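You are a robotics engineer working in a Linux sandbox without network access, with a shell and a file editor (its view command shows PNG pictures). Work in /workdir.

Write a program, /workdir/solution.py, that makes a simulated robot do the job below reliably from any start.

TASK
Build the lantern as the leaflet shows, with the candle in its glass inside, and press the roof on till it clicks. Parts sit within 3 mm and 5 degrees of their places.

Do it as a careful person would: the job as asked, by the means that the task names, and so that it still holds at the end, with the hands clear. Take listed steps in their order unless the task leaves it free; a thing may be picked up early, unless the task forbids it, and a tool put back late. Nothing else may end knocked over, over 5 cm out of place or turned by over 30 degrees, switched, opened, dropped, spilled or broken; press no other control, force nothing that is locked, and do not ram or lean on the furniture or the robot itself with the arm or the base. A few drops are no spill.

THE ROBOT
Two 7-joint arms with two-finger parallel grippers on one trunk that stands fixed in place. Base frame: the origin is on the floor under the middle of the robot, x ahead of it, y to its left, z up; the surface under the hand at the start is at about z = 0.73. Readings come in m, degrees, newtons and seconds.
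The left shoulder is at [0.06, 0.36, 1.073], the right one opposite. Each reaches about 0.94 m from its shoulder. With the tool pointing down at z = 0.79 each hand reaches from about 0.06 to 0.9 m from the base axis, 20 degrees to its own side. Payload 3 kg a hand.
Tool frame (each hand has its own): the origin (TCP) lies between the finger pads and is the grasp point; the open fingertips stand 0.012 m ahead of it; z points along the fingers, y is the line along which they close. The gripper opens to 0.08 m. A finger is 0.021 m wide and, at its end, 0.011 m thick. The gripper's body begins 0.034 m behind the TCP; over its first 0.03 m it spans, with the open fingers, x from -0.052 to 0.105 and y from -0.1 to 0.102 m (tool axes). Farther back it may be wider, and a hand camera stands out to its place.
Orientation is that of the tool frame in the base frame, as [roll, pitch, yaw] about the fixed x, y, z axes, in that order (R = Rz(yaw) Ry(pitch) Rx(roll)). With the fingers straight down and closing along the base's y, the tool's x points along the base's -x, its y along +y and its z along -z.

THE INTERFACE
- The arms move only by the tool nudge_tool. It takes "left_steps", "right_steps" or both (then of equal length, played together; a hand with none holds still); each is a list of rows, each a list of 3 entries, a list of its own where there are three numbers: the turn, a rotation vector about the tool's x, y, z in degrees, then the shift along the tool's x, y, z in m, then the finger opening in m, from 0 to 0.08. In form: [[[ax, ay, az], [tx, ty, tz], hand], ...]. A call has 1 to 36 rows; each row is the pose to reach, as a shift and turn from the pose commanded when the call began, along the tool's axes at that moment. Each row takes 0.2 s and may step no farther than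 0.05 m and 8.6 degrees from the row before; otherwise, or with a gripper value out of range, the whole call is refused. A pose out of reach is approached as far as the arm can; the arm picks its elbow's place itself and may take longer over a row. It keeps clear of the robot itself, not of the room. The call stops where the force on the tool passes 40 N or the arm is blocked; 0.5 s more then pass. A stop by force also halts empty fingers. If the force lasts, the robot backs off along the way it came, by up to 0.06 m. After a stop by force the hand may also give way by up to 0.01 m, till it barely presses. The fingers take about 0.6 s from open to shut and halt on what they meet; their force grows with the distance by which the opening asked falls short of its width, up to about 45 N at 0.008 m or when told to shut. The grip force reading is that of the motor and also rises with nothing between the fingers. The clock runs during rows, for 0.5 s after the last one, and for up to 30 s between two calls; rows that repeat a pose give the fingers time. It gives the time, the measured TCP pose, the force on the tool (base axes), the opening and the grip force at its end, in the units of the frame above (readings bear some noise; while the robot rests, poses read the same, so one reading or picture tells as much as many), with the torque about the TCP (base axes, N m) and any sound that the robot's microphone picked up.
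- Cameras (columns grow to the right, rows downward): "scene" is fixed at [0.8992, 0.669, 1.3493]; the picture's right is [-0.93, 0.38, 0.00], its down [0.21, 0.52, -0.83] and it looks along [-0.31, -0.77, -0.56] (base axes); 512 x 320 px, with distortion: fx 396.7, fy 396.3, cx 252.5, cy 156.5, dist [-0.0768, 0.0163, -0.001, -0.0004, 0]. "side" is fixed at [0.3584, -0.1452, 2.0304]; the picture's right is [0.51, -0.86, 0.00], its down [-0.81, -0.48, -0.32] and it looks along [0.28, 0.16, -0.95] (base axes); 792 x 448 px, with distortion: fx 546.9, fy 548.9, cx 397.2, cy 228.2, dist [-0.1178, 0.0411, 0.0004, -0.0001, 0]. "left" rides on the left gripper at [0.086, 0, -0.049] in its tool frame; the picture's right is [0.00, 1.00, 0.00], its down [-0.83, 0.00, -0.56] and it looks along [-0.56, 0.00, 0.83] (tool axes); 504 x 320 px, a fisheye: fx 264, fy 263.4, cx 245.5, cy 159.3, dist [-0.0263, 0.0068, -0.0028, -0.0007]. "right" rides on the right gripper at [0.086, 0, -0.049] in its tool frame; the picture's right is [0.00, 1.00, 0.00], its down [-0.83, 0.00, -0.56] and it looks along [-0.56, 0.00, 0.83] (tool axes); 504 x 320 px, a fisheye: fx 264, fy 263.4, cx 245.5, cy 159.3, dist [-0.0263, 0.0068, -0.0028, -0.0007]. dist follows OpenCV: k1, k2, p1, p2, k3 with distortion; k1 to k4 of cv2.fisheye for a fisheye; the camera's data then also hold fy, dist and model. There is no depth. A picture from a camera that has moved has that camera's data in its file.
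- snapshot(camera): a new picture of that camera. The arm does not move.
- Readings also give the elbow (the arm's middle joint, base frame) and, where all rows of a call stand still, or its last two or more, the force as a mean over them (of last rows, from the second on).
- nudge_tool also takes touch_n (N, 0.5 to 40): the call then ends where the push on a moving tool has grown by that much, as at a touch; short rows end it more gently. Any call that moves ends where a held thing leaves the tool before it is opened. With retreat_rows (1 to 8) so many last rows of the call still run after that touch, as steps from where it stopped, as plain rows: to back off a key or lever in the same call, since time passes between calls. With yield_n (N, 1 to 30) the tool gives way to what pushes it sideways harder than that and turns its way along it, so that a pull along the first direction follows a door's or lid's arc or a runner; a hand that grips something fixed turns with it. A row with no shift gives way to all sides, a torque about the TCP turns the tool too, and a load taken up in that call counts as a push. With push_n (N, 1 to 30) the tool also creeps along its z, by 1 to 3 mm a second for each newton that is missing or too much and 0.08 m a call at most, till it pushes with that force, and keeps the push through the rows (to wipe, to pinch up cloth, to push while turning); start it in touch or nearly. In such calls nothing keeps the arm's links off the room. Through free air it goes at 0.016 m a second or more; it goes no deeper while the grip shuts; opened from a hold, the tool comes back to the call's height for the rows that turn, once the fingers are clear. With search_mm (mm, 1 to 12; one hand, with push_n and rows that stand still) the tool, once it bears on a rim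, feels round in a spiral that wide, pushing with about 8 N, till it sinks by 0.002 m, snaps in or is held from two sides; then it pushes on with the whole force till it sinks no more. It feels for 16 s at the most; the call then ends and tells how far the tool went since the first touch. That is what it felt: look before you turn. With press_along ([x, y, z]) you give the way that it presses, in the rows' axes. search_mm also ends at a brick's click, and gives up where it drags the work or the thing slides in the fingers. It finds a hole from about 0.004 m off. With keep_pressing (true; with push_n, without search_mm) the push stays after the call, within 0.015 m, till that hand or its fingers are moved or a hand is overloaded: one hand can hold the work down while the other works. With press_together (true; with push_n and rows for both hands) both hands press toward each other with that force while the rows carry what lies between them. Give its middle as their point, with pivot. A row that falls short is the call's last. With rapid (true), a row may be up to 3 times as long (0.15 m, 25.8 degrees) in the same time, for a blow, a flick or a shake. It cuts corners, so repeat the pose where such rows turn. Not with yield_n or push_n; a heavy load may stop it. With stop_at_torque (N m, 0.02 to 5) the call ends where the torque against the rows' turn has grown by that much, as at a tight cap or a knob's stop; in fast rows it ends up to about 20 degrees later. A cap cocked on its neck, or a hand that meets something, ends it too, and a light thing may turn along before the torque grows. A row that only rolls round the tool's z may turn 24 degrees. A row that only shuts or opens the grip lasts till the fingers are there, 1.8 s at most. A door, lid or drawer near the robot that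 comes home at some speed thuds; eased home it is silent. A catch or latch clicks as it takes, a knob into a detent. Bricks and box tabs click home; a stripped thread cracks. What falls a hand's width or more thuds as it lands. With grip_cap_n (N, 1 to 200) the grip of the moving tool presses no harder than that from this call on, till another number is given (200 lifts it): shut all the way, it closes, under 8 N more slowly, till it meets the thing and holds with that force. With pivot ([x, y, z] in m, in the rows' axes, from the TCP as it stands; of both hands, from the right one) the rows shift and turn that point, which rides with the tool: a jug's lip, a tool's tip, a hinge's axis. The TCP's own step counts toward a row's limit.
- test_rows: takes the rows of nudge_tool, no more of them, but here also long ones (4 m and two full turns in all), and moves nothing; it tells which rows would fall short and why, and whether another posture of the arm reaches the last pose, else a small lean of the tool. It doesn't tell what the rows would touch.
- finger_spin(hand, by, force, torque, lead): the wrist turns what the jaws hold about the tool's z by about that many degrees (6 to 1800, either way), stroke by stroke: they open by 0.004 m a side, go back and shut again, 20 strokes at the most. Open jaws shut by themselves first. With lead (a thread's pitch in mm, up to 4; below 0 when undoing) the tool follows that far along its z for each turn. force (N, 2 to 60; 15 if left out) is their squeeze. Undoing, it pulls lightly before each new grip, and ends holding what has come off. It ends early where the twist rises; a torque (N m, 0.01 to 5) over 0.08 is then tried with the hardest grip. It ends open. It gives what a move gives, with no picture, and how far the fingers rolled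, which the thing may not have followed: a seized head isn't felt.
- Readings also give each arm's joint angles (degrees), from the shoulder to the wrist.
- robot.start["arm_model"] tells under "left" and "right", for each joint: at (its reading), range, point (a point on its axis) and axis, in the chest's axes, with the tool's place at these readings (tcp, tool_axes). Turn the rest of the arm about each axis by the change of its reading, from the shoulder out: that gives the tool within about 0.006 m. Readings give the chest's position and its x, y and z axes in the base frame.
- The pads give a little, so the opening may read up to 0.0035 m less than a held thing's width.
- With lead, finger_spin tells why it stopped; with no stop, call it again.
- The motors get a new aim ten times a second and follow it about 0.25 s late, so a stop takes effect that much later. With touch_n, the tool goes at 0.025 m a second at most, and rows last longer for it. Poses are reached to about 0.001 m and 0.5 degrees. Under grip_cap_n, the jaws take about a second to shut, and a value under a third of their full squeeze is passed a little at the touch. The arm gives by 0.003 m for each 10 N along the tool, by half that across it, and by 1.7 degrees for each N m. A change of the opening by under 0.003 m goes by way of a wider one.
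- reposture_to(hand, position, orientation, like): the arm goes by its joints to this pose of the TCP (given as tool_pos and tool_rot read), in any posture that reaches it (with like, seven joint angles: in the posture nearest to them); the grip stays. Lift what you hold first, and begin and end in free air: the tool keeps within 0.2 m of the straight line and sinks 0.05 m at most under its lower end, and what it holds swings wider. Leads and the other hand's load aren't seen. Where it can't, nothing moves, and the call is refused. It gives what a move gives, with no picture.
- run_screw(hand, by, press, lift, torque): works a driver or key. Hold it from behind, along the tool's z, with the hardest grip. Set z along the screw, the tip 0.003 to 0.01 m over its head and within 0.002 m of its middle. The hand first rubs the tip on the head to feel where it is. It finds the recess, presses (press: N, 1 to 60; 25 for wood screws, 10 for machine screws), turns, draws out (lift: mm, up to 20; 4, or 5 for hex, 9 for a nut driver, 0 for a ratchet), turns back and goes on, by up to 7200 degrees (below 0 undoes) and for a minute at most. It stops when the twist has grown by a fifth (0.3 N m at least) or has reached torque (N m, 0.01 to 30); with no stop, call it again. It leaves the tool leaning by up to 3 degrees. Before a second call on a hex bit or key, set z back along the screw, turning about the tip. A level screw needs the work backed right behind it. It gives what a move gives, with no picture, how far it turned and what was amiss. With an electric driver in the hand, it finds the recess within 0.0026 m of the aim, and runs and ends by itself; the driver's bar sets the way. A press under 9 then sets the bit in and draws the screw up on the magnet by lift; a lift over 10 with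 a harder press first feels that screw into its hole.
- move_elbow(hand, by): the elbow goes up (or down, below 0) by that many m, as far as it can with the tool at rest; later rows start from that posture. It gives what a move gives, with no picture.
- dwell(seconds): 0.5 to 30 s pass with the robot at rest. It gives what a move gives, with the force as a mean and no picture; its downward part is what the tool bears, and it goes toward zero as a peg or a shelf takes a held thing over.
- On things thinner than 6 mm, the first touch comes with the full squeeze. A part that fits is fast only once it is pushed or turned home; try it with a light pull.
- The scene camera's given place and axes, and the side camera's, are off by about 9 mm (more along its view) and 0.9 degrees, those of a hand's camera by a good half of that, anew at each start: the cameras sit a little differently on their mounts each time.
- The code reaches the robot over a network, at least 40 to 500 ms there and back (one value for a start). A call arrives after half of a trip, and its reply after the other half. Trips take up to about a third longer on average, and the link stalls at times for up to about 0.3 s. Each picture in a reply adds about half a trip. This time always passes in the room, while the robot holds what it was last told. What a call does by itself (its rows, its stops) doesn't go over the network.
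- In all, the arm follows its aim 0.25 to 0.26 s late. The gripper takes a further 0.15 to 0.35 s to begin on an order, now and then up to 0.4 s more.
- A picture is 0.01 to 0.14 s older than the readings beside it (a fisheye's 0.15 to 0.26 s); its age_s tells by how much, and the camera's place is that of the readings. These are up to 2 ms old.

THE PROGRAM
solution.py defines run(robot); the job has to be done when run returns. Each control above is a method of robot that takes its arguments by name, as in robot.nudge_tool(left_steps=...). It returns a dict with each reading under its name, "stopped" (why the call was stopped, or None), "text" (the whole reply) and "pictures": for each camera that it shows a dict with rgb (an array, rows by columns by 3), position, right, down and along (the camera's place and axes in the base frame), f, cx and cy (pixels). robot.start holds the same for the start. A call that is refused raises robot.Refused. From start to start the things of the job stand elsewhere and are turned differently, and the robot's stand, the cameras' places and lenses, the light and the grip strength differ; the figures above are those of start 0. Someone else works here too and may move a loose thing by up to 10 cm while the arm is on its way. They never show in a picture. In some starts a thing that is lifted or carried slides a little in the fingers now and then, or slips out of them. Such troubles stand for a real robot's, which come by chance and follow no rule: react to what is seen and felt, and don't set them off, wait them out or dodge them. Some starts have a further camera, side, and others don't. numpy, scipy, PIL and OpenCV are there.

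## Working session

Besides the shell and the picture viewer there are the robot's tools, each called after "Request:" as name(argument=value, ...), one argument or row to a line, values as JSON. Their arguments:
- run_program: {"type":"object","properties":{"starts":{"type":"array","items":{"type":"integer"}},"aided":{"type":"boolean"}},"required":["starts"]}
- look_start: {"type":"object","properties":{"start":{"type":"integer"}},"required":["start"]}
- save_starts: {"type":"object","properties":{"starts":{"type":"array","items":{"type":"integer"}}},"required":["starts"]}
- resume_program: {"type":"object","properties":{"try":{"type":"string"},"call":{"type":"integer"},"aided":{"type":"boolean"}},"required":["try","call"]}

Start 0 reads:
t: 0.0
left_tool_pos: [0.6253, 0.2918, 1.1013]
left_tool_rot: [-180.0, 0.0, -180.0]
left_contact_force: [0.5, -1.0, -0.6]
left_torque: [0.01, 0.0, 0.0]
left_grip_width: 0.0801
left_grasp_force: 0.0
left_joint angles: [3.2, 2.5, 3.7, 110.9, -0.2, 66.6, 7.0]
left_elbow: [0.1559, 0.3485, 1.3831]
right_tool_pos: [0.6085, -0.1893, 1.0722]
right_tool_rot: [-180.0, 0.0, -180.0]
right_contact_force: [1.2, 0.4, 1.2]
right_torque: [-0.01, -0.01, -0.02]
right_grip_width: 0.0799
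right_grasp_force: 0.0
right_joint angles: [12.6, 4.5, 4.8, 112.7, -0.4, 62.8, 17.6]
right_elbow: [0.1628, -0.3274, 1.3818]
chest position: [-0.0001, -0.0, 1.073]
chest axes: [[1.0, 0.0, 0.0], [0.0, 1.0, 0.0], [0.0, 0.0, 1.0]]
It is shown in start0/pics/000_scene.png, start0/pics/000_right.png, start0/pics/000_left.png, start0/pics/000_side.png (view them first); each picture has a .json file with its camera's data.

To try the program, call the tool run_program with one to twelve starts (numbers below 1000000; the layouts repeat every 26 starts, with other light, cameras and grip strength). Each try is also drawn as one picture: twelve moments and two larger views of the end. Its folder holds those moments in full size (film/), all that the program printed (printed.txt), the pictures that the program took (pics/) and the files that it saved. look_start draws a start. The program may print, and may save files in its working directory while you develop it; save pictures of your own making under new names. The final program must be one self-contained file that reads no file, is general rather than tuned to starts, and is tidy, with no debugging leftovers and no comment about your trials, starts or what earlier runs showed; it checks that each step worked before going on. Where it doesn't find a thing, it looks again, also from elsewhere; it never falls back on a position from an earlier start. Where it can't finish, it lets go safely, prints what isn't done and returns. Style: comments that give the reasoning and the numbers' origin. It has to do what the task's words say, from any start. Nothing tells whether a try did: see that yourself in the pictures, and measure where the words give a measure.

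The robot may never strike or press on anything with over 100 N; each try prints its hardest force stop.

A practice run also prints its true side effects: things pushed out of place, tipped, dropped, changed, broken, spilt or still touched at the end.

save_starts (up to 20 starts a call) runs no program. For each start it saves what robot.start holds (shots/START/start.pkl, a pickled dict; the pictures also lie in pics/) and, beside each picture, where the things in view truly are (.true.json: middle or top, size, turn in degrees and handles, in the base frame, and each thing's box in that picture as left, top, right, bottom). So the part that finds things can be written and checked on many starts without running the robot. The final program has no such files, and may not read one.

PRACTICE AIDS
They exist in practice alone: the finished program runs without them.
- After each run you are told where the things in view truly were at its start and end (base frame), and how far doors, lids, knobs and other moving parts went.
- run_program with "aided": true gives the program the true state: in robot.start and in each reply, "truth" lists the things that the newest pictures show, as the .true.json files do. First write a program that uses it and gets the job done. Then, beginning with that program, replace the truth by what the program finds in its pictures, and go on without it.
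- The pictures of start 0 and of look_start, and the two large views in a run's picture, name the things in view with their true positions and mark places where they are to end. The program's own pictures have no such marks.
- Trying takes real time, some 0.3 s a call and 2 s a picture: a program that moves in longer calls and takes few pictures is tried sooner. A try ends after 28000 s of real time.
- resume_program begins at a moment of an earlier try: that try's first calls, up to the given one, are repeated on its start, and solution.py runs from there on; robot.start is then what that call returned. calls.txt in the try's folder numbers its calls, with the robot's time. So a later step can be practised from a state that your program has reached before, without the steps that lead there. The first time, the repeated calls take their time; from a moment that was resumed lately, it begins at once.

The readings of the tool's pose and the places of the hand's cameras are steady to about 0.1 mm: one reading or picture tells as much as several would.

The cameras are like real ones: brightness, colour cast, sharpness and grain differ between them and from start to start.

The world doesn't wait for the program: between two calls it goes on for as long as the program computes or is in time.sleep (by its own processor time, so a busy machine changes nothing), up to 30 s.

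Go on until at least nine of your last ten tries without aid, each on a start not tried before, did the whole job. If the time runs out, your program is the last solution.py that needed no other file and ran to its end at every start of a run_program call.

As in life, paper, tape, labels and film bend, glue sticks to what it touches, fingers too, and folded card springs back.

```bash
cd /workdir; ls -laR . | head -60; cat start0/pics/*.json; nproc; free -g; python3 -c "import cv2, numpy, scipy; print(cv2.__version__, numpy.__version__, scipy.__version__)"
```

```text
.:
total 16
drwxr-xr-x  4 agent agent 4096 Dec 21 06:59 .
drwxr-xr-x 22 root  root  4096 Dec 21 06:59 ..
drwxr-xr-x  2 agent agent 4096 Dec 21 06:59 pics
drwxr-xr-x  3 agent agent 4096 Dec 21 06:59 start0

./pics:
total 8
drwxr-xr-x 2 agent agent 4096 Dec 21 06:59 .
drwxr-xr-x 4 agent agent 4096 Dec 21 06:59 ..

./start0:
total 12
drwxr-xr-x 3 agent agent 4096 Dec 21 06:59 .
drwxr-xr-x 4 agent agent 4096 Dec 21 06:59 ..
drwxr-xr-x 2 agent agent 4096 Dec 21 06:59 pics

./start0/pics:
total 1156
drwxr-xr-x 2 agent agent   4096 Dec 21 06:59 .
drwxr-xr-x 3 agent agent   4096 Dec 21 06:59 ..
-rw-r--r-- 1 agent agent    271 Jan  1  1970 000_left.json
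-rw-r--r-- 1 agent agent 225086 Jan  1  1970 000_left.png
-rw-r--r-- 1 agent agent    273 Jan  1  1970 000_right.json
-rw-r--r-- 1 agent agent 216420 Jan  1  1970 000_right.png
-rw-r--r-- 1 agent agent    276 Jan  1  1970 000_scene.json
-rw-r--r-- 1 agent agent 242288 Jan  1  1970 000_scene.png
-rw-r--r-- 1 agent agent    278 Jan  1  1970 000_side.json
-rw-r--r-- 1 agent agent 467272 Jan  1  1970 000_side.png
{"position": [0.5399, 0.292, 1.1493], "right": [0.0011, 1.0, 0.0016], "down": [0.8276, -0.0018, 0.5614], "along": [0.5614, 0.0007, -0.8276], "f": 264.0, "cx": 245.5, "cy": 159.3, "fy": 263.4, "dist": [-0.0263, 0.0068, -0.0028, -0.0007], "model": "fisheye", "age_s": 0.19}{"position": [0.5229, -0.1891, 1.1208], "right": [0.0013, 1.0, 0.0014], "down": [0.8276, -0.0018, 0.5614], "along": [0.5614, 0.0004, -0.8276], "f": 264.0, "cx": 245.5, "cy": 159.3, "fy": 263.4, "dist": [-0.0263, 0.0068, -0.0028, -0.0007], "model": "fisheye", "age_s": 0.21}{"position": [0.8992, 0.669, 1.3493], "right": [-0.9265, 0.3763, 0.0], "down": [0.2106, 0.5186, -0.8287], "along": [-0.3119, -0.7678, -0.5597], "f": 396.7, "cx": 252.5, "cy": 156.5, "fy": 396.3, "dist": [-0.0768, 0.0163, -0.001, -0.0004, 0], "model": "radial", "age_s": 0.114}{"position": [0.3584, -0.1452, 2.0304], "right": [0.5102, -0.8601, 0.0], "down": [-0.8146, -0.4832, -0.3208], "along": [0.2759, 0.1637, -0.9472], "f": 546.9, "cx": 397.2, "cy": 228.2, "fy": 548.9, "dist": [-0.1178, 0.0411, 0.0004, -0.0001, 0], "model": "radial", "age_s": 0.084}2
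               total        used        free      shared  buff/cache   available
Mem:               3           0           3           0           0           3
Swap:              0           0           0
4.12.0 2.3.5 1.16.1
```

View /workdir/start0/pics/000_scene.png

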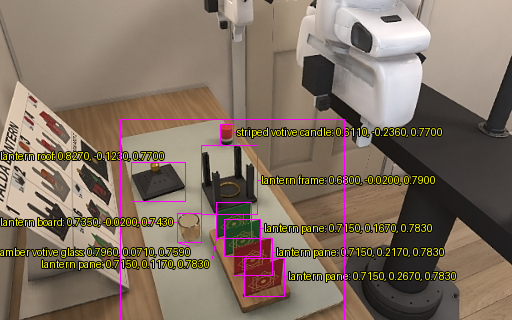

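View /workdir/start0/pics/000_right.png

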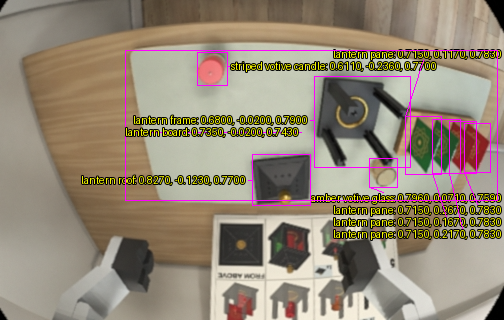

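View /workdir/start0/pics/000_left.png

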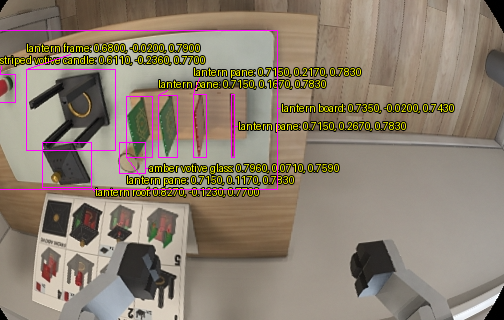

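View /workdir/start0/pics/000_side.png

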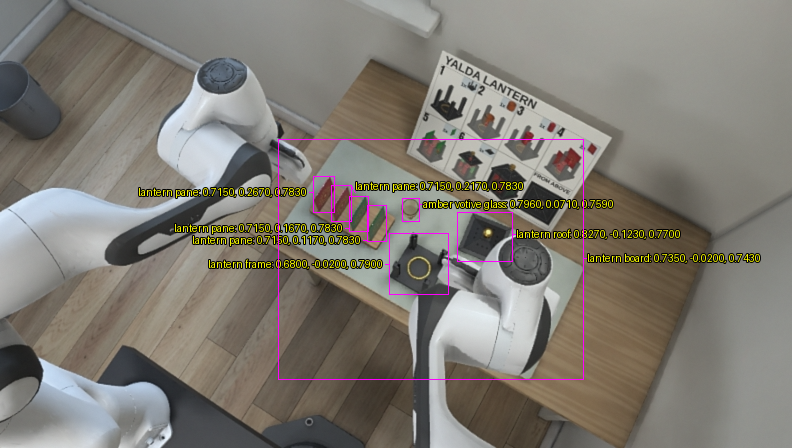

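Request:
save_starts(
  starts=[0,1,2,3,4,5,6,7,8,9,10,11,12],
)

```text
shots/0: start.pkl, pics/000_scene.true.json, pics/000_right.true.json, pics/000_left.true.json, pics/000_side.true.json
shots/1: start.pkl, pics/000_scene.true.json, pics/000_right.true.json, pics/000_left.true.json, pics/000_side.true.json
shots/2: start.pkl, pics/000_scene.true.json, pics/000_right.true.json, pics/000_left.true.json, pics/000_side.true.json
shots/3: start.pkl, pics/000_scene.true.json, pics/000_right.true.json, pics/000_left.true.json, pics/000_side.true.json
shots/4: start.pkl, pics/000_scene.true.json, pics/000_right.true.json, pics/000_left.true.json, pics/000_side.true.json
shots/5: start.pkl, pics/000_scene.true.json, pics/000_right.true.json, pics/000_left.true.json, pics/000_side.true.json
shots/6: start.pkl, pics/000_scene.true.json, pics/000_right.true.json, pics/000_left.true.json, pics/000_side.true.json
shots/7: start.pkl, pics/000_scene.true.json, pics/000_right.true.json, pics/000_left.true.json, pics/000_side.true.json
shots/8: start.pkl, pics/000_scene.true.json, pics/000_right.true.json, pics/000_left.true.json, pics/000_side.true.json
shots/9: start.pkl, pics/000_scene.true.json, pics/000_right.true.json, pics/000_left.true.json, pics/000_side.true.json
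shots/10: start.pkl, pics/000_scene.true.json, pics/000_right.true.json, pics/000_left.true.json, pics/000_side.true.json
shots/11: start.pkl, pics/000_scene.true.json, pics/000_right.true.json, pics/000_left.true.json, pics/000_side.true.json
shots/12: start.pkl, pics/000_scene.true.json, pics/000_right.true.json, pics/000_left.true.json, pics/000_side.true.json
```

```bash
cd /workdir; ls -R shots/0; for c in scene right left side; do echo $c; cat shots/0/pics/000_$c.true.json; echo; done; python3 -c "
import pickle
d=pickle.load(open('shots/0/start.pkl','rb'))
for k,v in d.items():
    if k=='pictures':
        for c,p in v.items(): print(c,{a:(b if a!='rgb' else b.shape) for a,b in p.items()})
    else: print(k,repr(v))
"
```

```text
shots/0:
pics
start.pkl

shots/0/pics:
000_left.json
000_left.png
000_left.true.json
000_right.json
000_right.png
000_right.true.json
000_scene.json
000_scene.png
000_scene.true.json
000_side.json
000_side.png
000_side.true.json
scene
{"time_s": 0.0, "things": [{"name": "amber votive glass", "centre": [0.796, 0.071, 0.759], "size": [0.044, 0.044, 0.04], "yaw": -148.0, "tilt": 0, "foot_top_z": [0.739, 0.779], "box": [177, 213, 201, 242]}, {"name": "striped votive candle", "centre": [0.611, -0.236, 0.77], "size": [0.034, 0.034, 0.061], "yaw": 78.0, "tilt": 0, "foot_top_z": [0.739, 0.8], "box": [220, 124, 233, 145]}, {"name": "lantern pane", "centre": [0.715, 0.267, 0.783], "size": [0.071, 0.003, 0.089], "yaw": 0.0, "tilt": 2, "foot_top_z": [0.739, 0.828], "box": [244, 258, 284, 296]}, {"name": "lantern pane", "centre": [0.715, 0.167, 0.783], "size": [0.071, 0.003, 0.089], "yaw": 0.0, "tilt": 2, "foot_top_z": [0.739, 0.828], "box": [224, 219, 260, 256]}, {"name": "lantern pane", "centre": [0.715, 0.217, 0.783], "size": [0.071, 0.003, 0.089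], "yaw": 0.0, "tilt": 2, "foot_top_z": [0.739, 0.828], "box": [233, 238, 272, 275]}, {"name": "lantern pane", "centre": [0.715, 0.117, 0.783], "size": [0.071, 0.003, 0.089], "yaw": 0.0, "tilt": 2, "foot_top_z": [0.739, 0.828], "box": [216, 202, 251, 238]}, {"name": "lantern roof", "centre": [0.827, -0.123, 0.77], "size": [0.104, 0.104, 0.062], "yaw": -173.0, "tilt": 0, "foot_top_z": [0.739, 0.801], "box": [131, 162, 185, 201]}, {"name": "lantern frame", "centre": [0.68, -0.02, 0.79], "size": [0.104, 0.104, 0.102], "yaw": -90.0, "tilt": 0, "foot_top_z": [0.739, 0.841], "box": [201, 145, 257, 214]}, {"name": "lantern board", "centre": [0.735, -0.02, 0.743], "size": [0.7, 0.31, 0.027], "yaw": -90.0, "tilt": 0, "foot_top_z": [0.73, 0.757], "box": [120, 119, 344, 326]}]}
right
{"time_s": 0.0, "things": [{"name": "amber votive glass", "centre": [0.796, 0.071, 0.759], "size": [0.044, 0.044, 0.04], "yaw": -148.0, "tilt": 0, "foot_top_z": [0.739, 0.779], "box": [369, 158, 397, 187]}, {"name": "striped votive candle", "centre": [0.611, -0.236, 0.77], "size": [0.034, 0.034, 0.061], "yaw": 78.0, "tilt": 0, "foot_top_z": [0.739, 0.8], "box": [197, 52, 227, 85]}, {"name": "lantern pane", "centre": [0.715, 0.267, 0.783], "size": [0.071, 0.003, 0.089], "yaw": 0.0, "tilt": 2, "foot_top_z": [0.739, 0.828], "box": [464, 123, 490, 172]}, {"name": "lantern pane", "centre": [0.715, 0.167, 0.783], "size": [0.071, 0.003, 0.089], "yaw": 0.0, "tilt": 2, "foot_top_z": [0.739, 0.828], "box": [432, 119, 460, 173]}, {"name": "lantern pane", "centre": [0.715, 0.217, 0.783], "size": [0.071, 0.003, 0.089], "yaw": 0.0, "tilt": 2, "foot_top_z": [0.739, 0.828], "box": [449, 121, 476, 173]}, {"name": "lantern pane", "centre": [0.715, 0.117, 0.783], "size": [0.071, 0.003, 0.089], "yaw": 0.0, "tilt": 2, "foot_top_z":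 [0.739, 0.828], "box": [405, 116, 441, 174]}, {"name": "lantern roof", "centre": [0.827, -0.123, 0.77], "size": [0.104, 0.104, 0.062], "yaw": -173.0, "tilt": 0, "foot_top_z": [0.739, 0.801], "box": [252, 154, 310, 205]}, {"name": "lantern frame", "centre": [0.68, -0.02, 0.79], "size": [0.104, 0.104, 0.102], "yaw": -90.0, "tilt": 0, "foot_top_z": [0.739, 0.841], "box": [314, 76, 410, 167]}, {"name": "lantern board", "centre": [0.735, -0.02, 0.743], "size": [0.7, 0.31, 0.027], "yaw": -90.0, "tilt": 0, "foot_top_z": [0.73, 0.757], "box": [125, 50, 497, 200]}]}
left
{"time_s": 0.0, "things": [{"name": "amber votive glass", "centre": [0.796, 0.071, 0.759], "size": [0.044, 0.044, 0.04], "yaw": -148.0, "tilt": 0, "foot_top_z": [0.739, 0.779], "box": [119, 142, 145, 173]}, {"name": "striped votive candle", "centre": [0.611, -0.236, 0.77], "size": [0.034, 0.034, 0.061], "yaw": 78.0, "tilt": 0, "foot_top_z": [0.739, 0.8], "box": [-12, 74, 15, 102]}, {"name": "lantern pane", "centre": [0.715, 0.267, 0.783], "size": [0.071, 0.003, 0.089], "yaw": 0.0, "tilt": 2, "foot_top_z": [0.739, 0.828], "box": [231, 94, 235, 157]}, {"name": "lantern pane", "centre": [0.715, 0.167, 0.783], "size": [0.071, 0.003, 0.089], "yaw": 0.0, "tilt": 2, "foot_top_z": [0.739, 0.828], "box": [158, 95, 177, 157]}, {"name": "lantern pane", "centre": [0.715, 0.217, 0.783], "size": [0.071, 0.003, 0.089], "yaw": 0.0, "tilt": 2, "foot_top_z": [0.739, 0.828], "box": [193, 94, 206, 157]}, {"name": "lantern pane", "centre": [0.715, 0.117, 0.783], "size": [0.071, 0.003, 0.089], "yaw": 0.0, "tilt": 2, "foot_top_z": [0.739, 0.828], "box": [126, 96, 152, 157]}, {"name": "lantern roof", "centre": [0.827, -0.123, 0.77], "size": [0.104, 0.104, 0.062], "yaw": -173.0, "tilt": 0, "foot_top_z": [0.739, 0.801], "box": [42, 142,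 91, 187]}, {"name": "lantern frame", "centre": [0.68, -0.02, 0.79], "size": [0.104, 0.104, 0.102], "yaw": -90.0, "tilt": 0, "foot_top_z": [0.739, 0.841], "box": [26, 69, 115, 150]}, {"name": "lantern board", "centre": [0.735, -0.02, 0.743], "size": [0.7, 0.31, 0.027], "yaw": -90.0, "tilt": 0, "foot_top_z": [0.73, 0.757], "box": [-26, 30, 277, 189]}]}
side
{"time_s": 0.0, "things": [{"name": "amber votive glass", "centre": [0.796, 0.071, 0.759], "size": [0.044, 0.044, 0.04], "yaw": -148.0, "tilt": 0, "foot_top_z": [0.739, 0.779], "box": [402, 198, 419, 221]}, {"name": "striped votive candle", "centre": [0.611, -0.236, 0.77], "size": [0.034, 0.034, 0.061], "yaw": 78.0, "tilt": 0, "foot_top_z": [0.739, 0.8]}, {"name": "lantern pane", "centre": [0.715, 0.267, 0.783], "size": [0.071, 0.003, 0.089], "yaw": 0.0, "tilt": 2, "foot_top_z": [0.739, 0.828], "box": [313, 176, 334, 212]}, {"name": "lantern pane", "centre": [0.715, 0.167, 0.783], "size": [0.071, 0.003, 0.089], "yaw": 0.0, "tilt": 2, "foot_top_z": [0.739, 0.828], "box": [349, 196, 368, 231]}, {"name": "lantern pane", "centre": [0.715, 0.217, 0.783], "size": [0.071, 0.003, 0.089], "yaw": 0.0, "tilt": 2, "foot_top_z": [0.739, 0.828], "box": [331, 185, 351, 221]}, {"name": "lantern pane", "centre": [0.715, 0.117, 0.783], "size": [0.071, 0.003, 0.089], "yaw": 0.0, "tilt": 2, "foot_top_z": [0.739, 0.828], "box": [367, 205, 386, 241]}, {"name": "lantern roof", "centre": [0.827, -0.123, 0.77], "size": [0.104, 0.104, 0.062], "yaw": -173.0, "tilt": 0, "foot_top_z": [0.739, 0.801], "box": [457, 212, 512, 261]}, {"name": "lantern frame", "centre": [0.68, -0.02, 0.79], "size": [0.104, 0.104, 0.102], "yaw": -90.0, "tilt": 0, "foot_top_z": [0.739, 0.841], "box": [389, 233, 448, 294]}, {"name": "lantern board", "centre": [0.735, -0.02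, 0.743], "size": [0.7, 0.31, 0.027], "yaw": -90.0, "tilt": 0, "foot_top_z": [0.73, 0.757], "box": [278, 139, 583, 379]}]}
stopped None
text 't: 0.0\nleft_tool_pos: [0.6253, 0.2918, 1.1013]\nleft_tool_rot: [-180.0, 0.0, -180.0]\nleft_contact_force: [0.5, -1.0, -0.6]\nleft_torque: [0.01, 0.0, 0.0]\nleft_grip_width: 0.0801\nleft_grasp_force: 0.0\nleft_joint angles: [3.2, 2.5, 3.7, 110.9, -0.2, 66.6, 7.0]\nleft_elbow: [0.1559, 0.3485, 1.3831]\nright_tool_pos: [0.6085, -0.1893, 1.0722]\nright_tool_rot: [-180.0, 0.0, -180.0]\nright_contact_force: [1.2, 0.4, 1.2]\nright_torque: [-0.01, -0.01, -0.02]\nright_grip_width: 0.0799\nright_grasp_force: 0.0\nright_joint angles: [12.6, 4.5, 4.8, 112.7, -0.4, 62.8, 17.6]\nright_elbow: [0.1628, -0.3274, 1.3818]\nchest position: [-0.0001, -0.0, 1.073]\nchest axes: [[1.0, 0.0, 0.0], [0.0, 1.0, 0.0], [0.0, 0.0, 1.0]]'
t 0.0
left_tool_pos [0.6253, 0.2918, 1.1013]
left_tool_rot [-180.0, 0.0, -180.0]
left_contact_force [0.5, -1.0, -0.6]
left_torque [0.01, 0.0, 0.0]
left_grip_width 0.0801
left_grasp_force 0.0
left_joint angles [3.2, 2.5, 3.7, 110.9, -0.2, 66.6, 7.0]
left_elbow [0.1559, 0.3485, 1.3831]
right_tool_pos [0.6085, -0.1893, 1.0722]
right_tool_rot [-180.0, 0.0, -180.0]
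right_contact_force [1.2, 0.4, 1.2]
right_torque [-0.01, -0.01, -0.02]
right_grip_width 0.0799
right_grasp_force 0.0
right_joint angles [12.6, 4.5, 4.8, 112.7, -0.4, 62.8, 17.6]
right_elbow [0.1628, -0.3274, 1.3818]
chest position [-0.0001, -0.0, 1.073]
chest axes [[1.0, 0.0, 0.0], [0.0, 1.0, 0.0], [0.0, 0.0, 1.0]]
scene {'position': array([0.8992, 0.669 , 1.3493]), 'right': array([-0.9265,  0.3763,  0.    ]), 'down': array([ 0.2106,  0.5186, -0.8287]), 'along': array([-0.3119, -0.7678, -0.5597]), 'f': 396.7, 'cx': 252.5, 'cy': 156.5, 'fy': 396.3, 'dist': array([-0.0768,  0.0163, -0.001 , -0.0004,  0.    ]), 'model': 'radial', 'age_s': 0.114, 'rgb': (320, 512, 3)}
right {'position': array([ 0.5229, -0.1891,  1.1208]), 'right': array([0.0013, 1.    , 0.0014]), 'down': array([ 0.8276, -0.0018,  0.5614]), 'along': array([ 5.614e-01,  4.000e-04, -8.276e-01]), 'f': 264.0, 'cx': 245.5, 'cy': 159.3, 'fy': 263.4, 'dist': array([-0.0263,  0.0068, -0.0028, -0.0007]), 'model': 'fisheye', 'age_s': 0.21, 'rgb': (320, 504, 3)}
left {'position': array([0.5399, 0.292 , 1.1493]), 'right': array([0.0011, 1.    , 0.0016]), 'down': array([ 0.8276, -0.0018,  0.5614]), 'along': array([ 5.614e-01,  7.000e-04, -8.276e-01]), 'f': 264.0, 'cx': 245.5, 'cy': 159.3, 'fy': 263.4, 'dist': array([-0.0263,  0.0068, -0.0028, -0.0007]), 'model': 'fisheye', 'age_s': 0.19, 'rgb': (320, 504, 3)}
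side {'position': array([ 0.3584, -0.1452,  2.0304]), 'right': array([ 0.5102, -0.8601,  0.    ]), 'down': array([-0.8146, -0.4832, -0.3208]), 'along': array([ 0.2759,  0.1637, -0.9472]), 'f': 546.9, 'cx': 397.2, 'cy': 228.2, 'fy': 548.9, 'dist': array([-1.178e-01,  4.110e-02,  4.000e-04, -1.000e-04,  0.000e+00]), 'model': 'radial', 'age_s': 0.084, 'rgb': (448, 792, 3)}
arm_model {'left': {'at': [3.23, 2.51, 3.71, 110.92, -0.18, 66.57, 7.0], 'range': [[-164.0, 164.0], [-99.0, 99.0], [-164.0, 164.0], [6.0, 174.0], [-164.0, 164.0], [-33.0, 179.0], [-209.0, 119.0]], 'point': [[0.06, 0.36, 0.0], [0.06, 0.36, 0.0], [0.0738, 0.3592, 0.3157], [0.1556, 0.3493, 0.3121], [0.5379, 0.3025, 0.2351], [0.5379, 0.3025, 0.2351], [0.6253, 0.2918, 0.1282]], 'axis': [[0.0, 0.0, -1.0], [0.0564, 0.9984, 0.0], [-0.0437, 0.0025, -0.999], [0.1208, 0.9927, -0.0028], [-0.9107, 0.112, 0.3975], [0.122, 0.9925, 0.0], [0.0, 0.0, 1.0]], 'slides': [False, False, False, False, False, False, False], 'tcp': [0.6253, 0.2918, 0.0282], 'tool_axes': [[-1.0, 0.0001, 0.0], [0.0001, 1.0, 0.0], [0.0, 0.0, -1.0]]}, 'right': {'at': [12.63, 4.54, 4.76, 112.68, -0.42, 62.79, 17.56], 'range': [[-164.0, 164.0], [-99.0, 99.0], [-164.0, 164.0], [6.0, 174.0], [-164.0, 164.0], [-33.0, 179.0], [-209.0, 119.0]], 'point': [[0.06, -0.36, 0.0], [0.06, -0.36, 0.0], [0.0844, -0.3545, 0.315], [0.1629, -0.3299, 0.3085], [0.5246, -0.216, 0.2063], [0.5246, -0.216, 0.2063], [0.6085, -0.1894, 0.0993]], 'axis': [[0.0, 0.0, 1.0], [-0.2187, 0.9758, 0.0], [0.0773, 0.0173, 0.9969], [-0.2987, 0.9543, 0.0066], [0.8479, 0.2685, -0.4572], [-0.3019, 0.9533, 0.0], [0.0001, 0.0, -1.0]], 'slides': [False, False, False, False, False, False, False], 'tcp': [0.6085, -0.1894, -0.0007], 'tool_axes': [[-1.0, -0.0001, -0.0001], [-0.0001, 1.0, 0.0], [0.0001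, 0.0, -1.0]]}}
```

Request:
save_starts(
  starts=[13,14,15,16,17,18,19,20,21,22,23,24,25],
)

```text
shots/13: start.pkl, pics/000_scene.true.json, pics/000_right.true.json, pics/000_left.true.json, pics/000_side.true.json
shots/14: start.pkl, pics/000_scene.true.json, pics/000_right.true.json, pics/000_left.true.json, pics/000_side.true.json
shots/15: start.pkl, pics/000_scene.true.json, pics/000_right.true.json, pics/000_left.true.json, pics/000_side.true.json
shots/16: start.pkl, pics/000_scene.true.json, pics/000_right.true.json, pics/000_left.true.json, pics/000_side.true.json
shots/17: start.pkl, pics/000_scene.true.json, pics/000_right.true.json, pics/000_left.true.json, pics/000_side.true.json
shots/18: start.pkl, pics/000_scene.true.json, pics/000_right.true.json, pics/000_left.true.json, pics/000_side.true.json
shots/19: start.pkl, pics/000_scene.true.json, pics/000_right.true.json, pics/000_left.true.json, pics/000_side.true.json
shots/20: start.pkl, pics/000_scene.true.json, pics/000_right.true.json, pics/000_left.true.json, pics/000_side.true.json
shots/21: start.pkl, pics/000_scene.true.json, pics/000_right.true.json, pics/000_left.true.json, pics/000_side.true.json
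shots/22: start.pkl, pics/000_scene.true.json, pics/000_right.true.json, pics/000_left.true.json, pics/000_side.true.json
shots/23: start.pkl, pics/000_scene.true.json, pics/000_right.true.json, pics/000_left.true.json, pics/000_side.true.json
shots/24: start.pkl, pics/000_scene.true.json, pics/000_right.true.json, pics/000_left.true.json, pics/000_side.true.json
shots/25: start.pkl, pics/000_scene.true.json, pics/000_right.true.json, pics/000_left.true.json, pics/000_side.true.json
```

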